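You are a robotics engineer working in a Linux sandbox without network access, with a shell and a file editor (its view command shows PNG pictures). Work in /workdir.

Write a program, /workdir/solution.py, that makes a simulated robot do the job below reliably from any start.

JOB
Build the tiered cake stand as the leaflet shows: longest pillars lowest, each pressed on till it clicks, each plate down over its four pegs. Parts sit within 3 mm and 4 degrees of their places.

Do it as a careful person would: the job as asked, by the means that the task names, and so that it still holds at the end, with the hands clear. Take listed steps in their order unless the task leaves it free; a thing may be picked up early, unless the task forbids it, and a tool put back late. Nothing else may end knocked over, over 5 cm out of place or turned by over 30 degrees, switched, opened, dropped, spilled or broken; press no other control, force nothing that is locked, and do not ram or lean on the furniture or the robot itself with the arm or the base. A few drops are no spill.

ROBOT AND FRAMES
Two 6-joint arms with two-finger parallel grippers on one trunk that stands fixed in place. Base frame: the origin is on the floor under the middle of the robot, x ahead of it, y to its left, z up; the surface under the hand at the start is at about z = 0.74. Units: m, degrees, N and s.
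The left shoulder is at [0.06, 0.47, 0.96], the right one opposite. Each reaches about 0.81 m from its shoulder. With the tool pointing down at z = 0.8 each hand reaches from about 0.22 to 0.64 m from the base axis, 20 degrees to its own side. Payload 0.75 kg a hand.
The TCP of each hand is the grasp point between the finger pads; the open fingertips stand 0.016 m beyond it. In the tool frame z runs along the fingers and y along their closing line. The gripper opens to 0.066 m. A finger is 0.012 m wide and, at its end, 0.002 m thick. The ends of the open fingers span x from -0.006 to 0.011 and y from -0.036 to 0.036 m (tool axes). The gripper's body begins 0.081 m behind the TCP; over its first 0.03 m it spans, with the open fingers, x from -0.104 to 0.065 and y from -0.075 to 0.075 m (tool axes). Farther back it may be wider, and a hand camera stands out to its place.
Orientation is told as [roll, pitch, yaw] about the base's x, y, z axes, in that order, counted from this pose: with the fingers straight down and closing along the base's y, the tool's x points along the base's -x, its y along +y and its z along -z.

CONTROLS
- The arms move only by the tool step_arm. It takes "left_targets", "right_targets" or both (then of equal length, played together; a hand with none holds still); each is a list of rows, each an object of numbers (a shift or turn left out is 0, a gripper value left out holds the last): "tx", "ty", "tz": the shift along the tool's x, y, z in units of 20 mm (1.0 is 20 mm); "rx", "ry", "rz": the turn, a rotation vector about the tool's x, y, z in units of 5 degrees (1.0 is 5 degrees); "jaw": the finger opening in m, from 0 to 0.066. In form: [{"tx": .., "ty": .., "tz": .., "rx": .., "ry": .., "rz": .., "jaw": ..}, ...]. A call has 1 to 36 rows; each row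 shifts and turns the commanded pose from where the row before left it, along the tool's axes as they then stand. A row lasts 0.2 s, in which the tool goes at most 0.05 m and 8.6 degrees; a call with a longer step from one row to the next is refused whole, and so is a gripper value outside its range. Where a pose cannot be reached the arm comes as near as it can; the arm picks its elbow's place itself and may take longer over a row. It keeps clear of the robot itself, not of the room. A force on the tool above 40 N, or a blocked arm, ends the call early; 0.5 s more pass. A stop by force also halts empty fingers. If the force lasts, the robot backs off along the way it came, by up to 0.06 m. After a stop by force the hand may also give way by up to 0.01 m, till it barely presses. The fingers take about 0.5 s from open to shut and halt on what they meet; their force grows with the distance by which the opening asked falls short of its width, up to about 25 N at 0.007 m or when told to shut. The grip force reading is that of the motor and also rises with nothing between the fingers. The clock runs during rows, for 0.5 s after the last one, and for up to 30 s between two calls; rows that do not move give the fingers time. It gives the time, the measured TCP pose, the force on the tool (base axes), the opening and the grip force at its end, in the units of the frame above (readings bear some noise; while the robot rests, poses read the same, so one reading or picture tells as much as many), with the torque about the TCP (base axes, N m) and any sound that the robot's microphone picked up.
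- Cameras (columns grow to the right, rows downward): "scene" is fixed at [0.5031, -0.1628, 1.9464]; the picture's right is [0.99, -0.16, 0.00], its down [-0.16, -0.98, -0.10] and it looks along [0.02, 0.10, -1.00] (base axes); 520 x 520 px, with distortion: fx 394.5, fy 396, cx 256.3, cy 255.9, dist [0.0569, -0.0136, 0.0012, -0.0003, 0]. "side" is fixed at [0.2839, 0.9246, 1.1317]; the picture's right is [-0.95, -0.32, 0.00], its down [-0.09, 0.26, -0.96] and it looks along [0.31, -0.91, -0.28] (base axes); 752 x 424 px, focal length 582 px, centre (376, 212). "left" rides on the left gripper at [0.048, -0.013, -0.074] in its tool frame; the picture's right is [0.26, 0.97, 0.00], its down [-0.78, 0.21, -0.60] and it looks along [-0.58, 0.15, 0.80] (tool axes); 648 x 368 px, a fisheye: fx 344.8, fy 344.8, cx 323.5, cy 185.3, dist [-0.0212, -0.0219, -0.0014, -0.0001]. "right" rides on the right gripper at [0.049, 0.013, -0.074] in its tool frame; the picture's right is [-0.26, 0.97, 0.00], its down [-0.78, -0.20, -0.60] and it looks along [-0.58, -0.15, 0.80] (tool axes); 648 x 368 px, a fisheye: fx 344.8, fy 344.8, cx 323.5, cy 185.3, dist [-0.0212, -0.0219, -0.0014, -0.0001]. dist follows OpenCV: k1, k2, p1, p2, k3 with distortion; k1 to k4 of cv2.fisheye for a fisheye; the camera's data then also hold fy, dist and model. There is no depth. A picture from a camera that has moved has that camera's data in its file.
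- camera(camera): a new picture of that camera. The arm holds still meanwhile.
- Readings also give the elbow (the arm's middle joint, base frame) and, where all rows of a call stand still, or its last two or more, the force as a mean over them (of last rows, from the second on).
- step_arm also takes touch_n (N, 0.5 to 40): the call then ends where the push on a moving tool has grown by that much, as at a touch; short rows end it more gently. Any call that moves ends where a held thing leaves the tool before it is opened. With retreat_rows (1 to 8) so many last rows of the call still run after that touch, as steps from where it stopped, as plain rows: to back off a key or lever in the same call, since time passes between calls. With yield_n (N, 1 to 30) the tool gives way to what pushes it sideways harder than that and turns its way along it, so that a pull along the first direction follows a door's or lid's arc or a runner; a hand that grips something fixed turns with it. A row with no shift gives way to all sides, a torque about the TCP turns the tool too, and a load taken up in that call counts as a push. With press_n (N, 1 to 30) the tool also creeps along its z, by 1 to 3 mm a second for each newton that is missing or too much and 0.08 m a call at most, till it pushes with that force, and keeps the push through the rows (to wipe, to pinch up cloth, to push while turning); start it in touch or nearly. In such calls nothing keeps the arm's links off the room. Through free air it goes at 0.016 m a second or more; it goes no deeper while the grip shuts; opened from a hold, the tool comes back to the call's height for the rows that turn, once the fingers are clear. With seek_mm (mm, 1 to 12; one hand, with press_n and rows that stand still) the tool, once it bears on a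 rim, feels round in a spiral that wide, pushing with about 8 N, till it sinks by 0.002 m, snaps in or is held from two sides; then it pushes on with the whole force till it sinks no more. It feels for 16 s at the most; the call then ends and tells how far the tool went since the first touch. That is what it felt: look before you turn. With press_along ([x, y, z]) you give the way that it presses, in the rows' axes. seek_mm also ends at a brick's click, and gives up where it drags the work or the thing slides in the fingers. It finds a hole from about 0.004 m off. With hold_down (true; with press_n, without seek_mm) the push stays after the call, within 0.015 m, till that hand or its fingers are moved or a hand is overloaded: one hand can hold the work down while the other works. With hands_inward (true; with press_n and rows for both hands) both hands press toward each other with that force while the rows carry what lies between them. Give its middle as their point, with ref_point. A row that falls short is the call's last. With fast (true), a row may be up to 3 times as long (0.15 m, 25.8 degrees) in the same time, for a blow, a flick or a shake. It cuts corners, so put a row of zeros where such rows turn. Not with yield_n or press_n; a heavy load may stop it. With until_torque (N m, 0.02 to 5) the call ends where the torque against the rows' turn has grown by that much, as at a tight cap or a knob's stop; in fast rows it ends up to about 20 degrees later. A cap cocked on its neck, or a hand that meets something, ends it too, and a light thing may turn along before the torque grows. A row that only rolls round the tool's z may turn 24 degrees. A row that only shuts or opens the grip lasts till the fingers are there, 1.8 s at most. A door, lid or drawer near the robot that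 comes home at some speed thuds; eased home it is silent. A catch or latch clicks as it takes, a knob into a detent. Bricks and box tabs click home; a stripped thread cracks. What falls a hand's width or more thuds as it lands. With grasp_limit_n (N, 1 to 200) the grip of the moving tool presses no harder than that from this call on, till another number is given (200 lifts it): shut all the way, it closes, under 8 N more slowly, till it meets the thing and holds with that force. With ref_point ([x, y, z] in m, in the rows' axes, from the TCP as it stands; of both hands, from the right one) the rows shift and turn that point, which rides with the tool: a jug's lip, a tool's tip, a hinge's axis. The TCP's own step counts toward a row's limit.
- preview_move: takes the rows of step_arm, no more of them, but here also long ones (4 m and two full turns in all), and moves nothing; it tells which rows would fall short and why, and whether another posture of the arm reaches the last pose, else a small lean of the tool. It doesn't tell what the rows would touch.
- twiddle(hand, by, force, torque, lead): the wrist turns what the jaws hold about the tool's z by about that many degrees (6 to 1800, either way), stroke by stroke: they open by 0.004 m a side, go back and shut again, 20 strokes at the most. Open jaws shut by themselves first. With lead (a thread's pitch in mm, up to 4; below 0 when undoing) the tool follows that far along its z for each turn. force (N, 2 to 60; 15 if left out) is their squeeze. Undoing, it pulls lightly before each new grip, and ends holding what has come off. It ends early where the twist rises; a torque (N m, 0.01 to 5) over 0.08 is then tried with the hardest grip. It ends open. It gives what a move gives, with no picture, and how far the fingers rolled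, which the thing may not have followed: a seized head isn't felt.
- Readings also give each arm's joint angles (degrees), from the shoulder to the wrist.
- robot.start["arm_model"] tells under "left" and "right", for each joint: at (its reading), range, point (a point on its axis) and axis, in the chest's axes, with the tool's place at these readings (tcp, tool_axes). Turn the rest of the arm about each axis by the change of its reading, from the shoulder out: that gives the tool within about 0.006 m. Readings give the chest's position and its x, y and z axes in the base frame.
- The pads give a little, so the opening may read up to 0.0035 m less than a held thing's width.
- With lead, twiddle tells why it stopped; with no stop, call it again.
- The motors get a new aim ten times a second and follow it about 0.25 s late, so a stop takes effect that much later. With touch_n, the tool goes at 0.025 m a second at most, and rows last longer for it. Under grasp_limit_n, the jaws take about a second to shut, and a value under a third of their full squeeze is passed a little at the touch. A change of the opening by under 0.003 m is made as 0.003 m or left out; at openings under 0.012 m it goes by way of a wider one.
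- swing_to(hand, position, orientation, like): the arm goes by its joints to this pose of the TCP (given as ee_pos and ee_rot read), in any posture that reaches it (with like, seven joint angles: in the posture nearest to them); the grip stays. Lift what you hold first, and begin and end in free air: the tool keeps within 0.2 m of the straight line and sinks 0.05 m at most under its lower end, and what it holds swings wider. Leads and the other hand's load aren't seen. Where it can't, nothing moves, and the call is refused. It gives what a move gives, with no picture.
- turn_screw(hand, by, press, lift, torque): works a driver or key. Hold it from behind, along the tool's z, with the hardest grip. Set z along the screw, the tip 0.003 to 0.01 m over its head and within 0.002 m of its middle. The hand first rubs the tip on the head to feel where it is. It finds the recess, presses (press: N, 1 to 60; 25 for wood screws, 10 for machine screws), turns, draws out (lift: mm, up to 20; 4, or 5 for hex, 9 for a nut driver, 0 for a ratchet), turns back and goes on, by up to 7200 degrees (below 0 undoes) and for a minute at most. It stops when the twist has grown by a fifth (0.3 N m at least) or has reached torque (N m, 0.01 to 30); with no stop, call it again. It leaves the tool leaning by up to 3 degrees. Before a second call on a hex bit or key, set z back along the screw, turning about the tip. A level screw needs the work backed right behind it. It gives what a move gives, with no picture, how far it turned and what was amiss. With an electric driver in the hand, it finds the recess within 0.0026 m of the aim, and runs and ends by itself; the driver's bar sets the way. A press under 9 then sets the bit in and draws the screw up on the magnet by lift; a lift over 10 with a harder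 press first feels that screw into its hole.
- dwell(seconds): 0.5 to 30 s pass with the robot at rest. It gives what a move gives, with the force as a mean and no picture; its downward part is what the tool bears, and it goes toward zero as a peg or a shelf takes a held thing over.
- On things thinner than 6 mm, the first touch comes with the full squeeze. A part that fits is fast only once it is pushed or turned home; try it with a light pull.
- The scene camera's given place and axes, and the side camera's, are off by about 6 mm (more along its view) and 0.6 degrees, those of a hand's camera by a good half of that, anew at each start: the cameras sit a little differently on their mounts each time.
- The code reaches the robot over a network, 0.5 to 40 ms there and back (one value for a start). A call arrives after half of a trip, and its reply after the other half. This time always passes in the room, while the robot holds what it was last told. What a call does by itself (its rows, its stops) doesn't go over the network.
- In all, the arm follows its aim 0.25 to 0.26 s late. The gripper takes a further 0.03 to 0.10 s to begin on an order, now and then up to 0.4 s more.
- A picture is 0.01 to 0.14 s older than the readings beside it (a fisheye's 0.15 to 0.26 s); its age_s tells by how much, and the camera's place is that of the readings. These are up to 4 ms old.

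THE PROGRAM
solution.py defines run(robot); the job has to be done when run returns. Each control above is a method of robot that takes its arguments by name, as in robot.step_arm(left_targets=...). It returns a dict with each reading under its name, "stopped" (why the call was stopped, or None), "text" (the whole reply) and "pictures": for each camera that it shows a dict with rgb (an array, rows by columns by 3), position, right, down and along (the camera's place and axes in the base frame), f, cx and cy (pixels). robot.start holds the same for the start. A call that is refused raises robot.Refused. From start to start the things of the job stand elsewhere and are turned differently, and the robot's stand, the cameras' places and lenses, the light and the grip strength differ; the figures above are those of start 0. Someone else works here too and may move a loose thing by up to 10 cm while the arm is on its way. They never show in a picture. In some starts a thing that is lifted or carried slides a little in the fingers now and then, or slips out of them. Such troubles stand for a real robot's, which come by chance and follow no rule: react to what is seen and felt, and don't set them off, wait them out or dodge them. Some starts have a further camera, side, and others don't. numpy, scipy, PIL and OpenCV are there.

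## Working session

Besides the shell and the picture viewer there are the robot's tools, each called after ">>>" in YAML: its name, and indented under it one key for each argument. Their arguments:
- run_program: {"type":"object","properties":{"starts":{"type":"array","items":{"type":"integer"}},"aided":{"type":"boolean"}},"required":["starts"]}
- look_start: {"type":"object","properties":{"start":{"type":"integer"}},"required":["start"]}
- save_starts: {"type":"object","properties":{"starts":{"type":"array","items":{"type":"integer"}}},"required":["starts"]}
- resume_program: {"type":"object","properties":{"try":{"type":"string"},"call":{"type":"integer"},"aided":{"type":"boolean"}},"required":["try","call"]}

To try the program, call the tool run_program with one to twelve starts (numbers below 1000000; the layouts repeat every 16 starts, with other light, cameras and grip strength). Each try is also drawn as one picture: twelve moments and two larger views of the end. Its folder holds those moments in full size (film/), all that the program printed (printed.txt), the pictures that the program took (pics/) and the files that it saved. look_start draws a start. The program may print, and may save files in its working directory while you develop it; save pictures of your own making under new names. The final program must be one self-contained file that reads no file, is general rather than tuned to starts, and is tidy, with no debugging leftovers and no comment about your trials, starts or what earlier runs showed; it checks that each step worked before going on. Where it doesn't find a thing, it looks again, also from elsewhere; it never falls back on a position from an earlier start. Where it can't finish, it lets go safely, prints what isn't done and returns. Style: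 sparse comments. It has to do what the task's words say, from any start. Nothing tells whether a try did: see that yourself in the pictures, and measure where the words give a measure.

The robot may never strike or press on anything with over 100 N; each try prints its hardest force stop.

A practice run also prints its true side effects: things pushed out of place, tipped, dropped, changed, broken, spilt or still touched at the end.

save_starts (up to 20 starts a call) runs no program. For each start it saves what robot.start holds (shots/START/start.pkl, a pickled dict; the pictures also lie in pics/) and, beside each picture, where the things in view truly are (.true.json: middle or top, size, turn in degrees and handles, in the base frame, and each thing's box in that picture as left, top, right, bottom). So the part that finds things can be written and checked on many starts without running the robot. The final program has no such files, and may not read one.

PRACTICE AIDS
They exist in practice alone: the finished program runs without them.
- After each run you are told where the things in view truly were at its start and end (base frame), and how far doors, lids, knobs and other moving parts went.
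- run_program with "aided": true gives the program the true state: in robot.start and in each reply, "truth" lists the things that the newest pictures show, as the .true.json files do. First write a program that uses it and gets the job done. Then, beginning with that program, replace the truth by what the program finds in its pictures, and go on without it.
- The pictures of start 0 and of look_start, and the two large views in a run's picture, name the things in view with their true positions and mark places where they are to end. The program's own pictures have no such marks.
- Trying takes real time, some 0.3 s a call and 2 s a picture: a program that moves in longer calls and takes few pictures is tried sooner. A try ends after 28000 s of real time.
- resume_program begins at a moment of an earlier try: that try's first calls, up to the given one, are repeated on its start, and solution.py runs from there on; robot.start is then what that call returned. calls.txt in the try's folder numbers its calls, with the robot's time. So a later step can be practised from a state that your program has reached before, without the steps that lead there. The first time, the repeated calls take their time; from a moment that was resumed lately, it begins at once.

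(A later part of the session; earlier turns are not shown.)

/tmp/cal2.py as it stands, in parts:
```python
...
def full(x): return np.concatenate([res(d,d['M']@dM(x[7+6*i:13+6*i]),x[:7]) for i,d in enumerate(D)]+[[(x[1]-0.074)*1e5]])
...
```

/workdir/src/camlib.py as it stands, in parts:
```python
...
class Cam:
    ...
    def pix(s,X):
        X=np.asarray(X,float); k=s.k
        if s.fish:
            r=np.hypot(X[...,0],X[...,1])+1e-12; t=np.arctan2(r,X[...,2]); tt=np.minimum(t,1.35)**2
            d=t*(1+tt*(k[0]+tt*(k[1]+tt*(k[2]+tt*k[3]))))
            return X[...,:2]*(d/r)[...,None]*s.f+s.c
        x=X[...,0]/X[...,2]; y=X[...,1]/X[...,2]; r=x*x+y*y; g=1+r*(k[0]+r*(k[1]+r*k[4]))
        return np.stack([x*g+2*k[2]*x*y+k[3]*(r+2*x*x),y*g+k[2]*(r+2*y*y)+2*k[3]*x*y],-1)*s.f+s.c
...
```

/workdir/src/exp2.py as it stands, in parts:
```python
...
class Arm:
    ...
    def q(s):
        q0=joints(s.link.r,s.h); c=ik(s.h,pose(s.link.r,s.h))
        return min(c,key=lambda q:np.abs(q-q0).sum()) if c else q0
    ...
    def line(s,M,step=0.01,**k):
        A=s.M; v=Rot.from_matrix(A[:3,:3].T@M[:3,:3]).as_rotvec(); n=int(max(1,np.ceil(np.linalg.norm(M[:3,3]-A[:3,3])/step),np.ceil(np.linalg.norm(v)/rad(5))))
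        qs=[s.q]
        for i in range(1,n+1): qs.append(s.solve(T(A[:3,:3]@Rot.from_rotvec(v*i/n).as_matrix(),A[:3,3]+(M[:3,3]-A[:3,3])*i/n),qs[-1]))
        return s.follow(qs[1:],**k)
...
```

View /workdir/v/a.png

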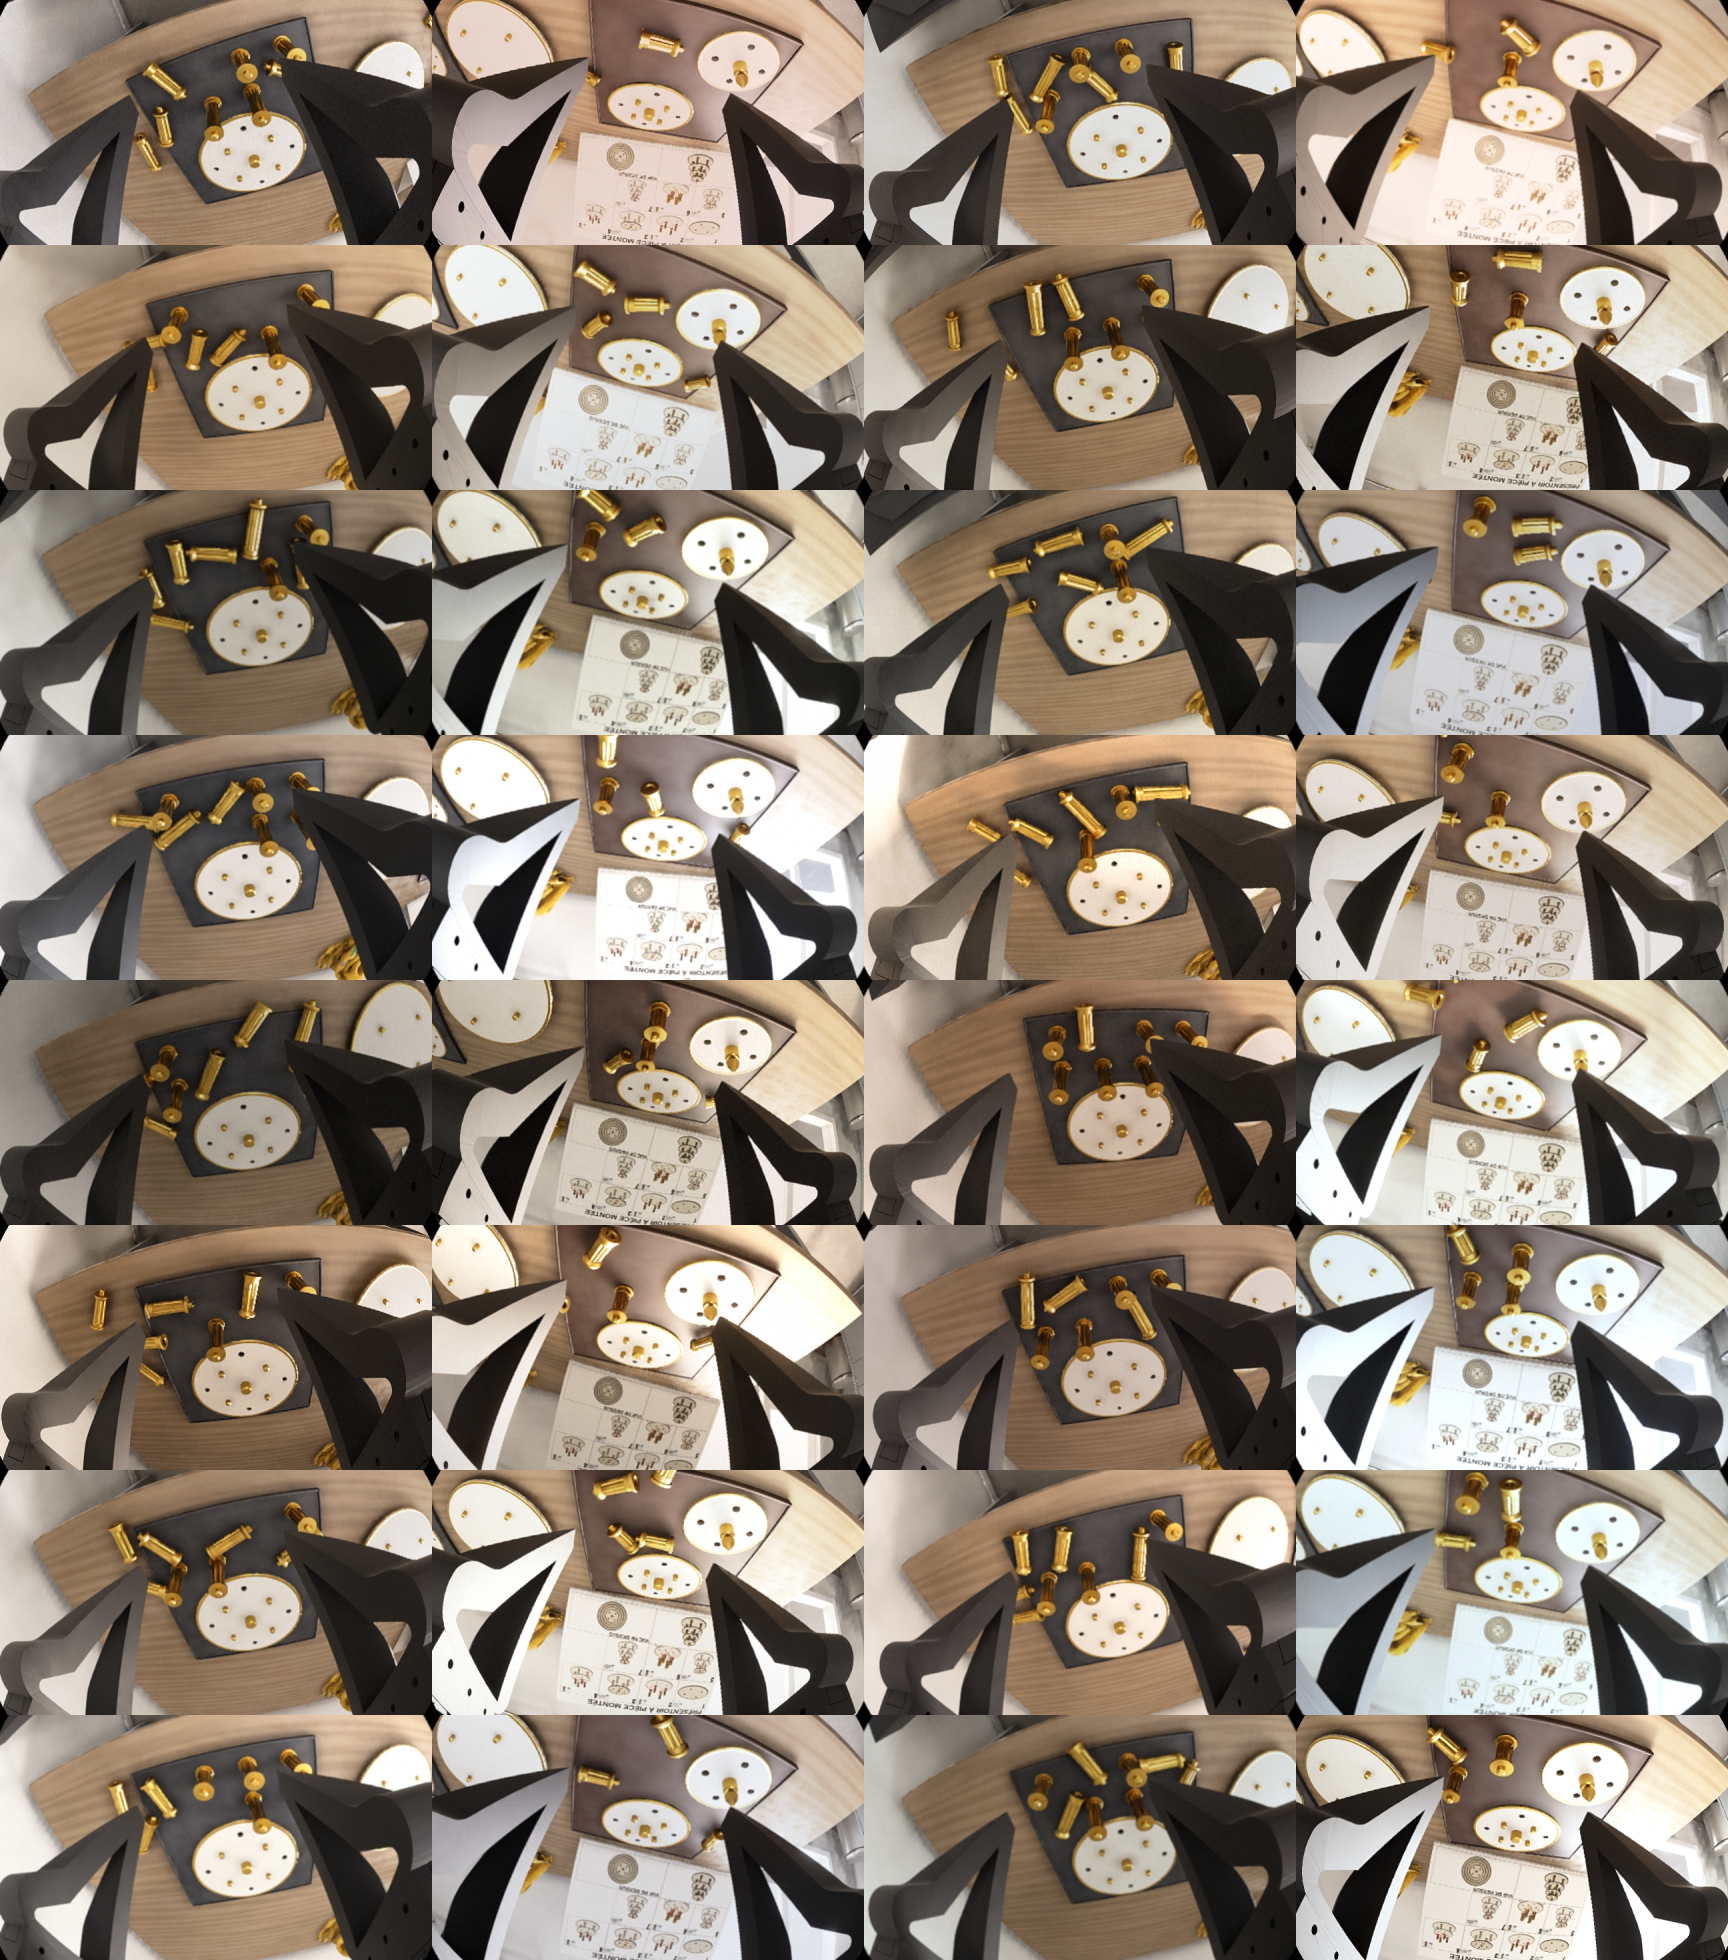

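```bash
cd /workdir; python3 -c "
import pickle,glob,cv2,numpy as np
L=pickle.load(open('runs/012_start25/log.pkl','rb'))
I={l['tag']:list(l['r']['pictures'].values())[0]['rgb'][...,::-1] for l in L if l['name']=='camera'}
ims=[cv2.resize(I[t][:260,100:550],None,fx=2,fy=2,interpolation=cv2.INTER_CUBIC) for t in ('right11','left11','right6','left10','right10','left9')]
cv2.imwrite('v/a.png',np.vstack([np.hstack(ims[i:i+2]) for i in range(0,6,2)]))
"; cat /tmp/cal6.py | head -80
```

```text
exec(open('/tmp/cal5.py').read().split("if __name__=='__main__':\n ALL")[0])
ALL=pickle.load(open('/tmp/ALL.pkl','rb'))
def frames(h,q):
    s=SG[h]; out=[]
    R=Rz(s*q[0]); out.append((shoulder(h),s*R[:,2])); R=R@Ry(q[1]); out.append((shoulder(h),R[:,1])); e=shoulder(h)+R@Ry(A1)@[0,0,L1]
    R=R@Ry(q[2]); out.append((e,R[:,1])); w=e+R[:,2]*L2; out.append((w,s*R[:,2]))
    R=R@Rz(s*q[3]); out.append((w,R[:,1])); R=R@Ry(q[4]); out.append((w,s*R[:,2])); R=R@Rz(s*q[5])
    return out,e,w,R
def grav(h,q):
    F,e,w,R=frames(h,q); sh=shoulder(h)
    ms=[(0.8,sh+(e-sh)*0.7,1),(0.32,e+(w-e)*0.35,2),(0.41,e+(w-e)*0.8,3),(0.12,w+R[:,2]*0.04,4),(0.6,w+R@[-0.012,0,0.075],5)]
    return np.array([sum(np.cross(p-F[j][0],[0,0,-9.81*m])@F[j][1] for m,p,k in ms if k>=j) for j in range(6)])
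for (run,h),D in ALL.items():
    E=np.array([np.linalg.inv(pose(d['last'],h))@d['cam'].M for d in D]); TC=T(Rot.from_matrix(E[:,:3,:3]).mean().as_matrix(),E[:,:3,3].mean(0))
    if __name__=='__main__': print(TC[:3,3],E[:,:3,3].std(0))
    prev=None
    for d in D:
        d['TC']=TC; d['q']=ik(h,d['cam'].M@np.linalg.inv(TC))[0]; d['qc']=ik(h,d['cmd'][h])[0]; d['tau']=grav(h,d['q'])
        d['dir']=np.sign(d['q']-prev) if prev is not None else np.zeros(6); prev=d['q']
        r0=res(d,d['M'],g); J=np.array([(res(d,d['M']@dM(e*1e-5),g)-r0)/1e-5 for e in np.eye(6)]).T
        C=np.linalg.inv(J.T@J)*0.6**2; C+=np.diag([.0003]*3+[.001]*3)**2
        d['W']=np.linalg.cholesky(np.linalg.inv(C)).T
def fit(key,terms,show=True,sd=0.05):
    D=ALL[key]; h=key[1]; TC=D[0]['TC']
    def parts(x): return x[:6],x[6:12],x[12:20],x[20:].reshape(-1,6)
    def err(x,d):
        off,cam,w,ex=parts(x); q=d['q']+off
        for t,a in zip(terms,ex): q=q+a*t(d)
        M=fk(h,q)@TC@dM(cam); k=0 if 'base' in d['nm'] else 4
        M0=T(Rz(w[k+3]),d['ce']+w[k:k+3])@T(np.eye(3),-d['ce'])@d['M']
        E=np.linalg.inv(M0)@M
        return np.r_[E[:3,3],Rot.from_matrix(E[:3,:3]).as_rotvec()],M0,M
    pr=np.r_[[.03]*6,[.003]*3,[.006]*3,[.0005,.0005,.002,.006]*2,[sd]*6*len(terms)]
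    f=lambda x:np.concatenate([d['W']@err(x,d)[0] for d in D]+[x/pr])
    s=least_squares(f,np.zeros(len(pr)),x_scale=pr,max_nfev=6); off,cam,w,ex=parts(s.x)
    tip=np.linalg.inv(TC)[:,3]
    E=np.array([(lambda a:(a[1]@tip-a[2]@tip)[:3])(err(s.x,d)) for d in D]); A=np.array([err(s.x,d)[0][3:] for d in D])
    print(key,'chi %.2f'%np.sqrt(np.mean(s.fun**2)),'tip rms mm',np.sqrt((E**2).mean(0))*1e3,'ang',np.degrees(np.sqrt((A**2).mean(0))))
    if show: print(' off',np.degrees(off).round(2),'cam',(cam[:3]*1e3).round(1),np.degrees(cam[3:]).round(2),'w',(w*1e3).round(1)); print(np.degrees(ex).round(2))
    return s,E
if __name__=='__main__':
  for key in ALL:
    fit(key,[])
    fit(key,[lambda d:d['tau']])
    fit(key,[lambda d:d['tau'],lambda d:d['dir']])
```

View /workdir/v/a.png

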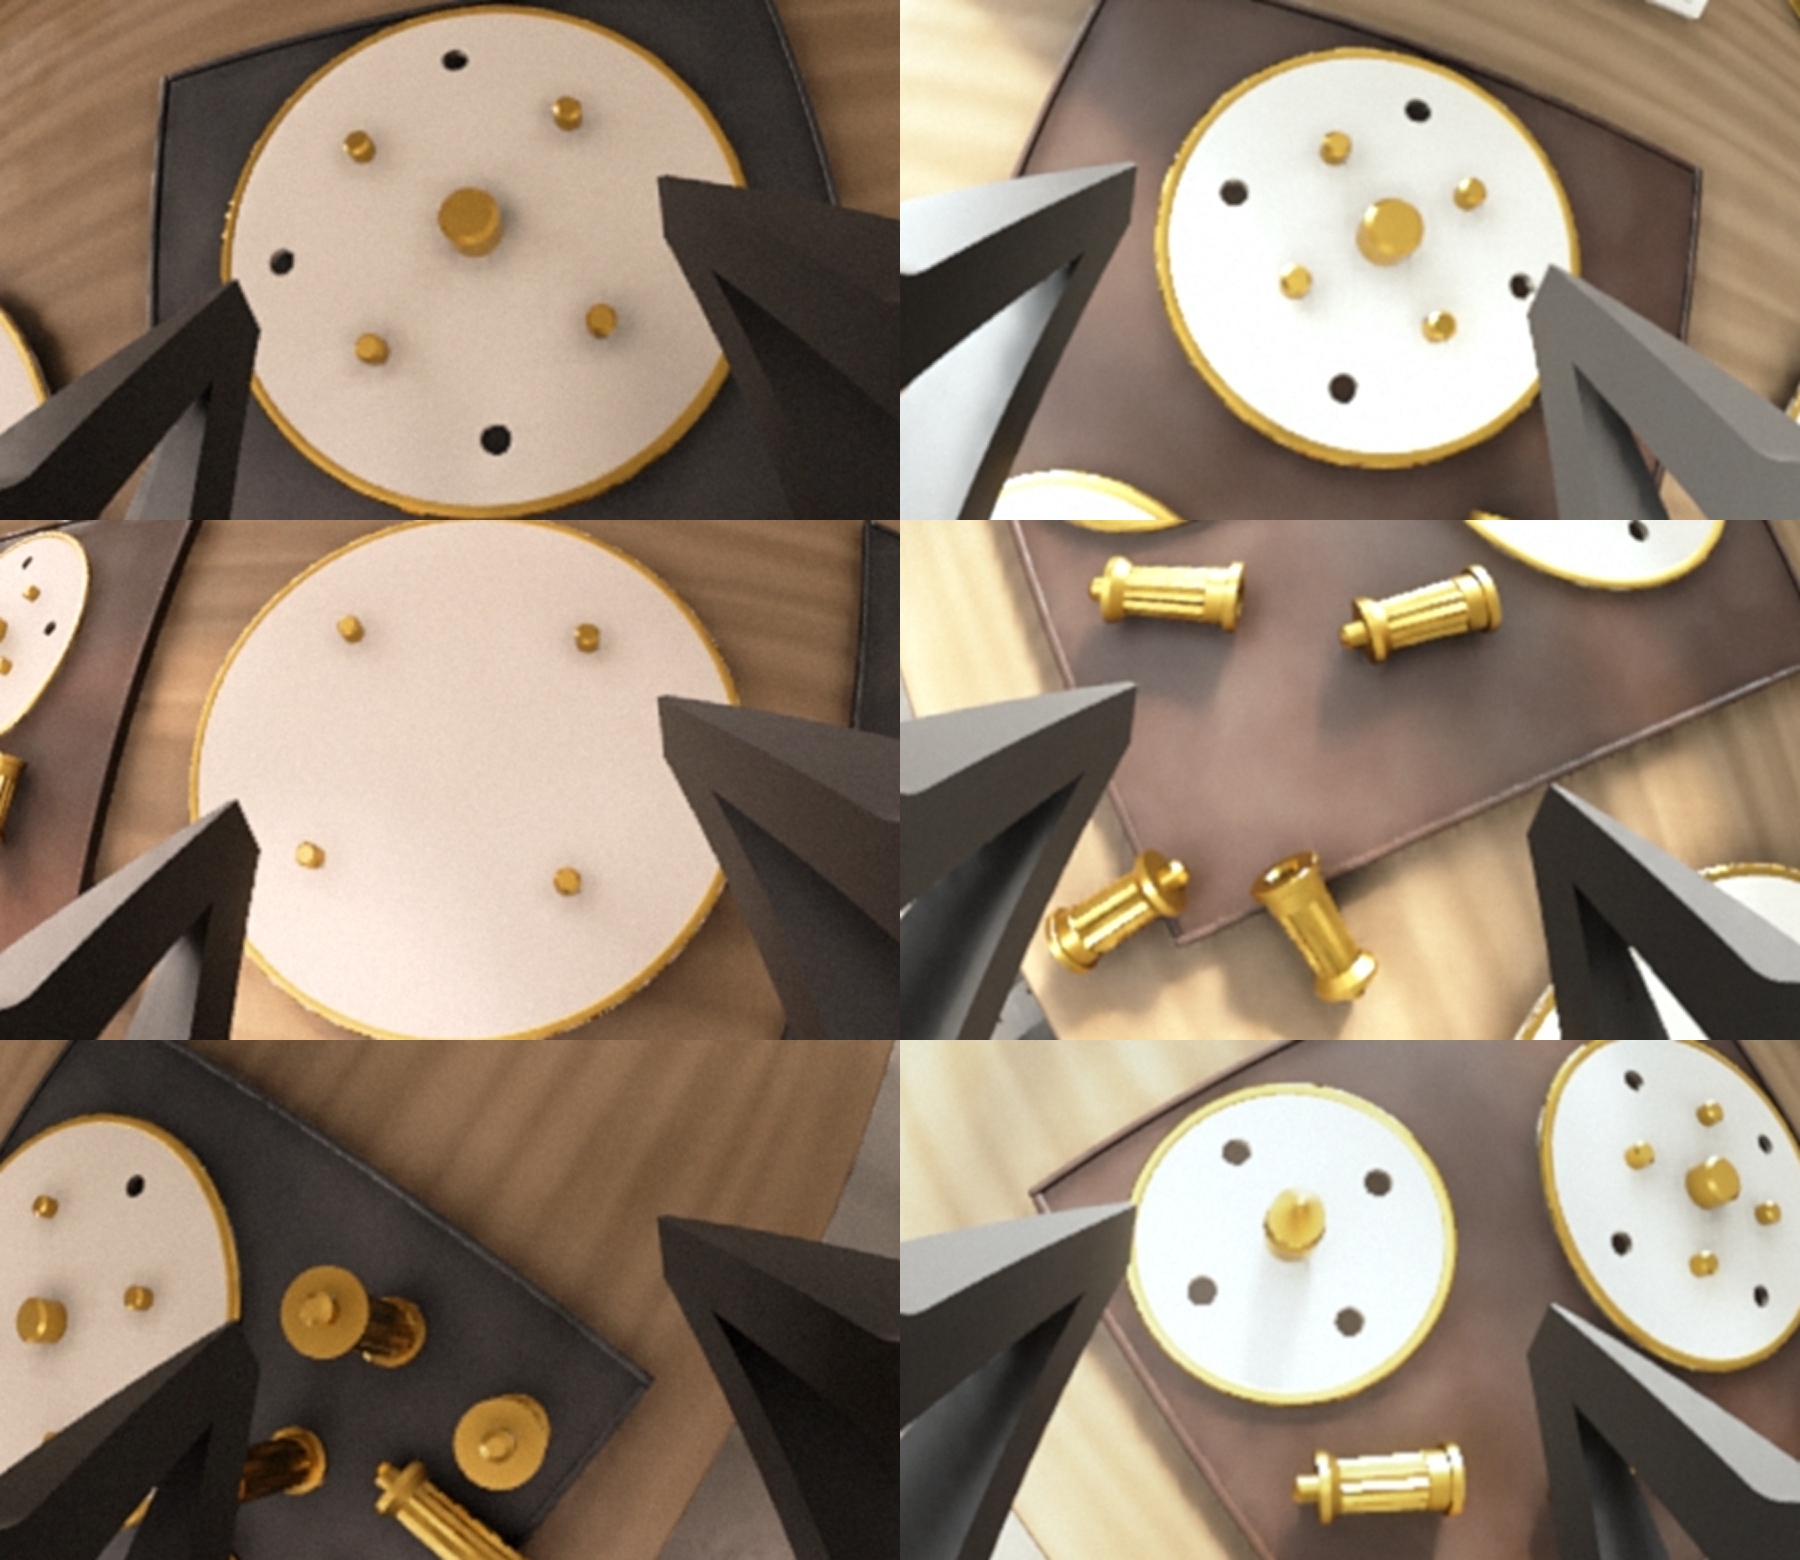

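```bash
cd /workdir; python3 -c "
import pickle,glob,cv2,numpy as np
L=pickle.load(open('runs/005_start9/log.pkl','rb'))
J=[l for l in L if l['tag'].startswith('jaw') and l['name']=='camera']
print([(l['tag'],list(l['r']['pictures'])) for l in J])
p=list(J[0]['r']['pictures'].values())[0]; print({k:v for k,v in p.items() if k!='rgb'})
ims=[]
for l in J[:5]:
    im=list(l['r']['pictures'].values())[0]['rgb'][...,::-1].copy(); im=(255*(im/255.)**.6).astype(np.uint8)
    for x in range(0,648,50): cv2.line(im,(x,0),(x,8),(0,0,255)); 
    for y in range(0,368,50): cv2.line(im,(0,y),(8,y),(0,0,255))
    ims.append(im)
ims.append(ims[0]*0)
cv2.imwrite('v/a.png',np.vstack([np.hstack(ims[i:i+2]) for i in range(0,6,2)]))
L=pickle.load(open('runs/012_start25/log.pkl','rb'))
print([t for t in L[4]['r']['truth'] if 'pillar' not in t['name']] if 'truth' in L[4]['r'] else L[4]['name'])
"
```

```text
[('jaw', ['right']), ('jaw', ['right']), ('jaw', ['right']), ('jaw', ['right']), ('jaw', ['right']), ('jaw', ['left']), ('jaw', ['left']), ('jaw', ['left']), ('jaw', ['left']), ('jaw', ['left'])]
{'position': array([ 0.5619, -0.1555,  0.9657]), 'right': array([-0.7434, -0.6486, -0.1634]), 'down': array([-0.6334,  0.6043,  0.4834]), 'along': array([-0.2149,  0.4629, -0.86  ]), 'f': 344.8, 'cx': 323.5, 'cy': 185.3, 'fy': 344.8, 'dist': array([-0.0212, -0.0219, -0.0014, -0.0001]), 'model': 'fisheye', 'age_s': 0.238}
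[{'name': 'cake stand base', 'centre': [0.513, -0.032, 0.754], 'size': [0.24, 0.24, 0.028], 'yaw': -89.0, 'tilt': 0, 'foot_top_z': [0.74, 0.768]}, {'name': 'large cake plate', 'centre': [0.55, -0.341, 0.759], 'size': [0.196, 0.196, 0.022], 'yaw': -100.0, 'tilt': 0, 'foot_top_z': [0.748, 0.77]}, {'name': 'medium cake plate', 'centre': [0.58, 0.275, 0.759], 'size': [0.156, 0.156, 0.022], 'yaw': -92.0, 'tilt': 0, 'foot_top_z': [0.748, 0.77]}, {'name': 'small cake plate', 'centre': [0.42, 0.346, 0.77], 'size': [0.116, 0.116, 0.044], 'yaw': -92.0, 'tilt': 0, 'foot_top_z': [0.748, 0.792]}]
```

View /workdir/v/a.png

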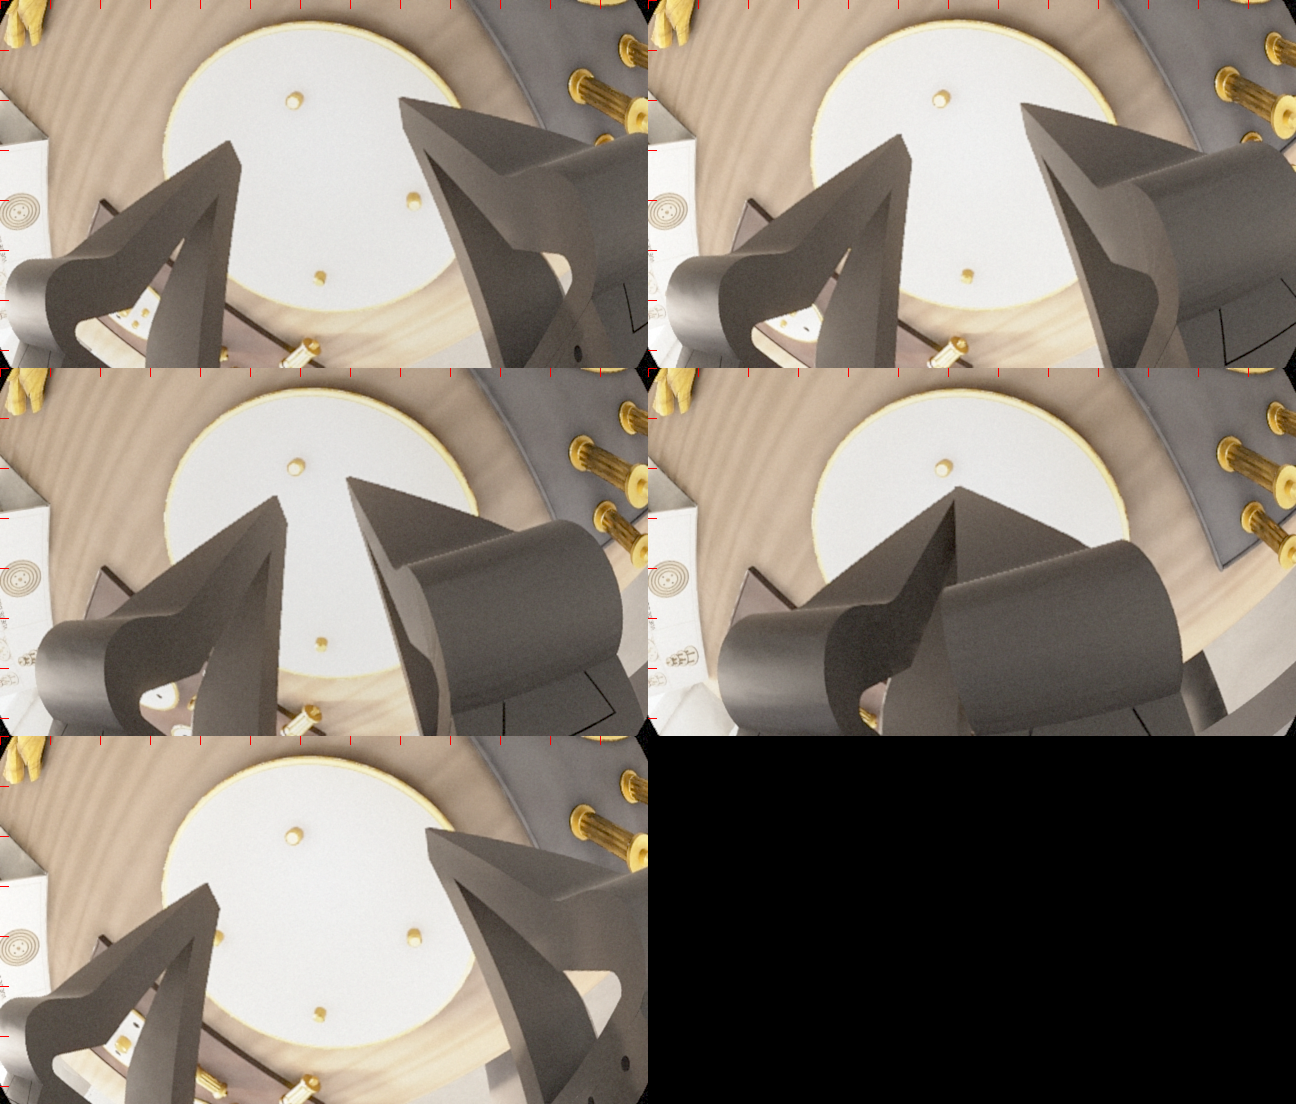

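```bash
mkdir -p /workdir/m /workdir/t; cd /workdir; cat > m/a_geom.py <<'EOF'
"""Builds the tiered cake stand.

The hand cameras track the plates, which also calibrates the soft arms as they work. Each part is
looked at again just before it is taken, and each step is checked before the next one begins.
"""
import itertools
from collections import namedtuple

import cv2
import numpy as np
from scipy import ndimage
from scipy.spatial.transform import Rotation

rad = np.radians
norm = np.linalg.norm
UP = np.array([0.0, 0.0, 1.0])
DOWN_POSE = np.diag([-1.0, 1.0, -1.0])
TABLE = 0.740


class Trouble(Exception):
    """A step did not work."""


# ---------------------------------------------------------------- geometry

def rot(axis, angle):
    c, s = np.cos(angle), np.sin(angle)
    i, j = (axis + 1) % 3, (axis + 2) % 3
    R = np.eye(3)
    R[i, i], R[j, j], R[j, i], R[i, j] = c, c, s, -s
    return R


def spin(vector):
    return cv2.Rodrigues(np.array(vector, float))[0]


def turn_between(A, B):
    """The rotation vector that takes pose A to pose B, in A's axes."""
    return Rotation.from_matrix(A[:3, :3].T @ B[:3, :3]).as_rotvec()


def pose(R=None, p=(0, 0, 0)):
    M = np.eye(4)
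    M[:3, 3] = p
    if R is not None:
        M[:3, :3] = R
    return M


def inverse(M):
    return pose(M[:3, :3].T, -M[:3, :3].T @ M[:3, 3])


def moved(M, shift):
    return pose(M[:3, :3], M[:3, 3] + shift)


def apply(M, points):
    return np.asarray(points) @ M[:3, :3].T + M[:3, 3]


def unit(v):
    return v / (norm(v, axis=-1, keepdims=True) + 1e-12)


def ring(radius, count, z=0.0, phase=0.0):
    a = phase + np.arange(count) * 2 * np.pi / count
    return np.stack([radius * np.cos(a), radius * np.sin(a), np.full(count, z)], 1)


def along(axis, p):
    """A pose at p whose z is the given axis."""
    z = unit(np.asarray(axis, float))
    x = unit(np.cross([0, 1, 0] if abs(z[2]) > 0.7 else UP, z))
    return pose(np.stack([x, np.cross(z, x), z], 1), p)


def twists(axes, points):
    axes = np.asarray(axes, float)
    return np.hstack([np.cross(points, axes), axes]).T


def free_twists(axes, point):
    """Three shifts along and three turns about the given axes."""
    return np.hstack([np.vstack([axes.T, np.zeros((3, 3))]), twists(axes, point)])


def cylinder_gaps(points, cylinders):
    """Signed distances, points by cylinders (rows of foot, axis, length, radius)."""
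    foot, axis, length, radius = cylinders[:, :3], cylinders[:, 3:6], cylinders[:, 6], cylinders[:, 7]
    h = points @ axis.T - (foot * axis).sum(1)
    square = (points ** 2).sum(1)[:, None] - 2 * points @ foot.T + (foot ** 2).sum(1)
    out = np.sqrt(np.maximum(square - h * h, 0)) - radius
    past = np.maximum(-h, h - length)
    return np.hypot(np.maximum(out, 0), np.maximum(past, 0)) + np.minimum(np.maximum(out, past), 0)


def cylinder_hits(eye, rays, cylinders):
    """How far each ray goes before it meets a cylinder."""
    if not len(cylinders):
        return np.full(len(rays), np.inf)
    offset, axis = eye - cylinders[:, :3], cylinders[:, 3:6]
    h, dh = (offset * axis).sum(1), rays @ axis.T + 1e-9
    a, b = np.maximum(1 - dh * dh, 1e-9), rays @ offset.T - h * dh
    root = b * b - a * ((offset ** 2).sum(1) - h * h - cylinders[:, 7] ** 2)
    half = np.sqrt(np.maximum(root, 0))
    ends = -h / dh, (cylinders[:, 6] - h) / dh
    near = np.maximum((-b - half) / a, np.minimum(*ends))
    far = np.minimum((-b + half) / a, np.maximum(*ends))
    return np.where((root > 0) & (near < far) & (near > 0), near, np.inf).min(1)


# ---------------------------------------------------------------- the arms' build

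UPPER_ARM, ELBOW_BEND, FOREARM, HAND = 0.30583, rad(11.21), 0.3, 0.1998
JOINT_LOW = rad([-172, -101, 24, -172, -102, -172])
JOINT_HIGH = rad([172, 67, 175, 172, 123, 172])
SIDES = {"right": 1, "left": -1}


def shoulder(side):
    return np.array([0.06, -0.47 * SIDES[side], 0.96])


def chain(side, q):
    """The tool's pose, and each joint's axis and a point on it."""
    s, top = SIDES[side], shoulder(side)
    upper = rot(2, s * q[0]) @ rot(1, q[1])
    elbow = top + upper @ [np.sin(ELBOW_BEND), 0, np.cos(ELBOW_BEND)] * UPPER_ARM
    fore = upper @ rot(1, q[2])
    wrist = elbow + fore[:, 2] * FOREARM
    rolled = fore @ rot(2, s * q[3])
    hand = rolled @ rot(1, q[4]) @ rot(2, s * q[5])
    axes = np.array([s * UP, upper[:, 1], upper[:, 1], s * fore[:, 2], rolled[:, 1], s * hand[:, 2]])
    return pose(hand, wrist + hand[:, 2] * HAND), axes, np.array([top, top, elbow, wrist, wrist, wrist])


def forward(side, q):
    return chain(side, q)[0]


def postures(side, M):
    """The joint angles that give a tool pose, one set for each flip of the wrist."""
    s = SIDES[side]
    w = M[:3, 3] - M[:3, 2] * HAND - shoulder(side)
    c = (w @ w - UPPER_ARM ** 2 - FOREARM ** 2) / (2 * UPPER_ARM * FOREARM)
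    if abs(c) > 1:
        return []
    bend, yaw = np.arccos(c), np.arctan2(w[1], w[0])
    lean = np.arctan2(np.hypot(w[0], w[1]), w[2]) - np.arctan2(FOREARM * np.sin(bend), UPPER_ARM + FOREARM * c)
    W = (rot(2, yaw) @ rot(1, lean + bend)).T @ M[:3, :3]
    return [np.array([s * yaw, lean - ELBOW_BEND, bend + ELBOW_BEND, s * np.arctan2(k * W[1, 2], k * W[0, 2]),
                      k * np.arccos(np.clip(W[2, 2], -1, 1)), s * np.arctan2(k * W[2, 1], -k * W[2, 0])])
            for k in (1, -1)]


def weight_torques(side, q, load=0.0):
    M, axes, points = chain(side, q)
    top, elbow, wrist = points[1:4]
    masses = [(0.8, 0.3 * top + 0.7 * elbow), (0.73, 0.4 * elbow + 0.6 * wrist),
              (0.72, apply(M, [-0.01, 0, -0.13])), (load, M[:3, 3])]
    torques = np.zeros(6)
    for last, (mass, centre) in zip((2, 3, 6, 6), masses):
        lever = centre - points[:last]
        torques[:last] += 9.81 * mass * (lever[:, 0] * axes[:last, 1] - lever[:, 1] * axes[:last, 0])
    return torques


def tool_axes(heading, tilt, roll):
    """Fingers tilted from straight down toward a heading; with roll 0 the camera is underneath."""
    return rot(2, heading) @ rot(1, -tilt) @ DOWN_POSE @ rot(2, roll)


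def finger_hulls(jaw):
    """Corners of each finger's wedge and knuckle, in the tool's axes."""
    wedge = [(0.003, 0, 0.016), (0.003, 0.002, 0.016), (0.03, 0, -0.045), (0.027, 0.024, -0.036)]
    knuckle = [(0.03, 0, -0.045), (0.033, 0.004, -0.036), (0.033, 0.03, -0.036), (0.02, 0.043, -0.04),
               (0.033, 0.004, -0.075), (0.033, 0.03, -0.075), (0.02, 0.043, -0.075)]
    return [np.array([(sx * x, sy * (jaw / 2 + y), z) for x, y, z in part for sx in (1, -1)])
            for part in (wedge, knuckle) for sy in (1, -1)]
EOF
cat > t/fing.py <<'EOF'
import pickle,glob,sys
exec(open('m/a_geom.py').read()); exec(open('src/camlib.py').read())
def rp(r,h): return pose(Rotation.from_euler('xyz',r[h+'_ee_rot'],degrees=True).as_matrix()@DOWN_POSE,r[h+'_ee_pos'])
ims=[]
for run,sel in (('005_start9',(1,3,4,6)),('005_start14',(1,9))):
  L=pickle.load(open('runs/%s/log.pkl'%run,'rb'))
  J=[l for l in L if l['tag'].startswith('jaw') and l['name']=='camera']
  for i in sel:
    l=J[i]; h=list(l['r']['pictures'])[0]; c=Cam(l['r']['pictures'][h]); im=(255*(c.rgb[...,::-1]/255.)**.6).astype(np.uint8).copy()
    C=inverse(rp(l['last'],h))@c.M; print(C[:3,3]); C[:3,3]=[0.0485,0.013*SIDES[h],-0.0745]
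    for H in finger_hulls(l['last'][h+'_opening']):
        P=np.concatenate([a+(b-a)*np.linspace(0,1,9)[:,None] for a,b in itertools.combinations(H,2)])
        X=apply(inverse(C),P); X=X[X[:,2]>0.002]
        cv2.polylines(im,[cv2.convexHull(c.pix(X).astype(np.int32))],True,(0,255,0))
    ims.append(im)
cv2.imwrite('v/a.png',np.vstack([np.hstack(ims[i:i+2]) for i in range(0,6,2)]))
EOF
python3 t/fing.py
```

```text
[ 0.04892737  0.01274287 -0.07422447]
[ 0.04881943  0.01278222 -0.07470621]
[ 0.04856397  0.01286533 -0.07451768]
[ 0.04819037 -0.0125411  -0.07448697]
[ 0.04905583  0.01304127 -0.07470282]
[ 0.04799796 -0.0129149  -0.07501334]
```

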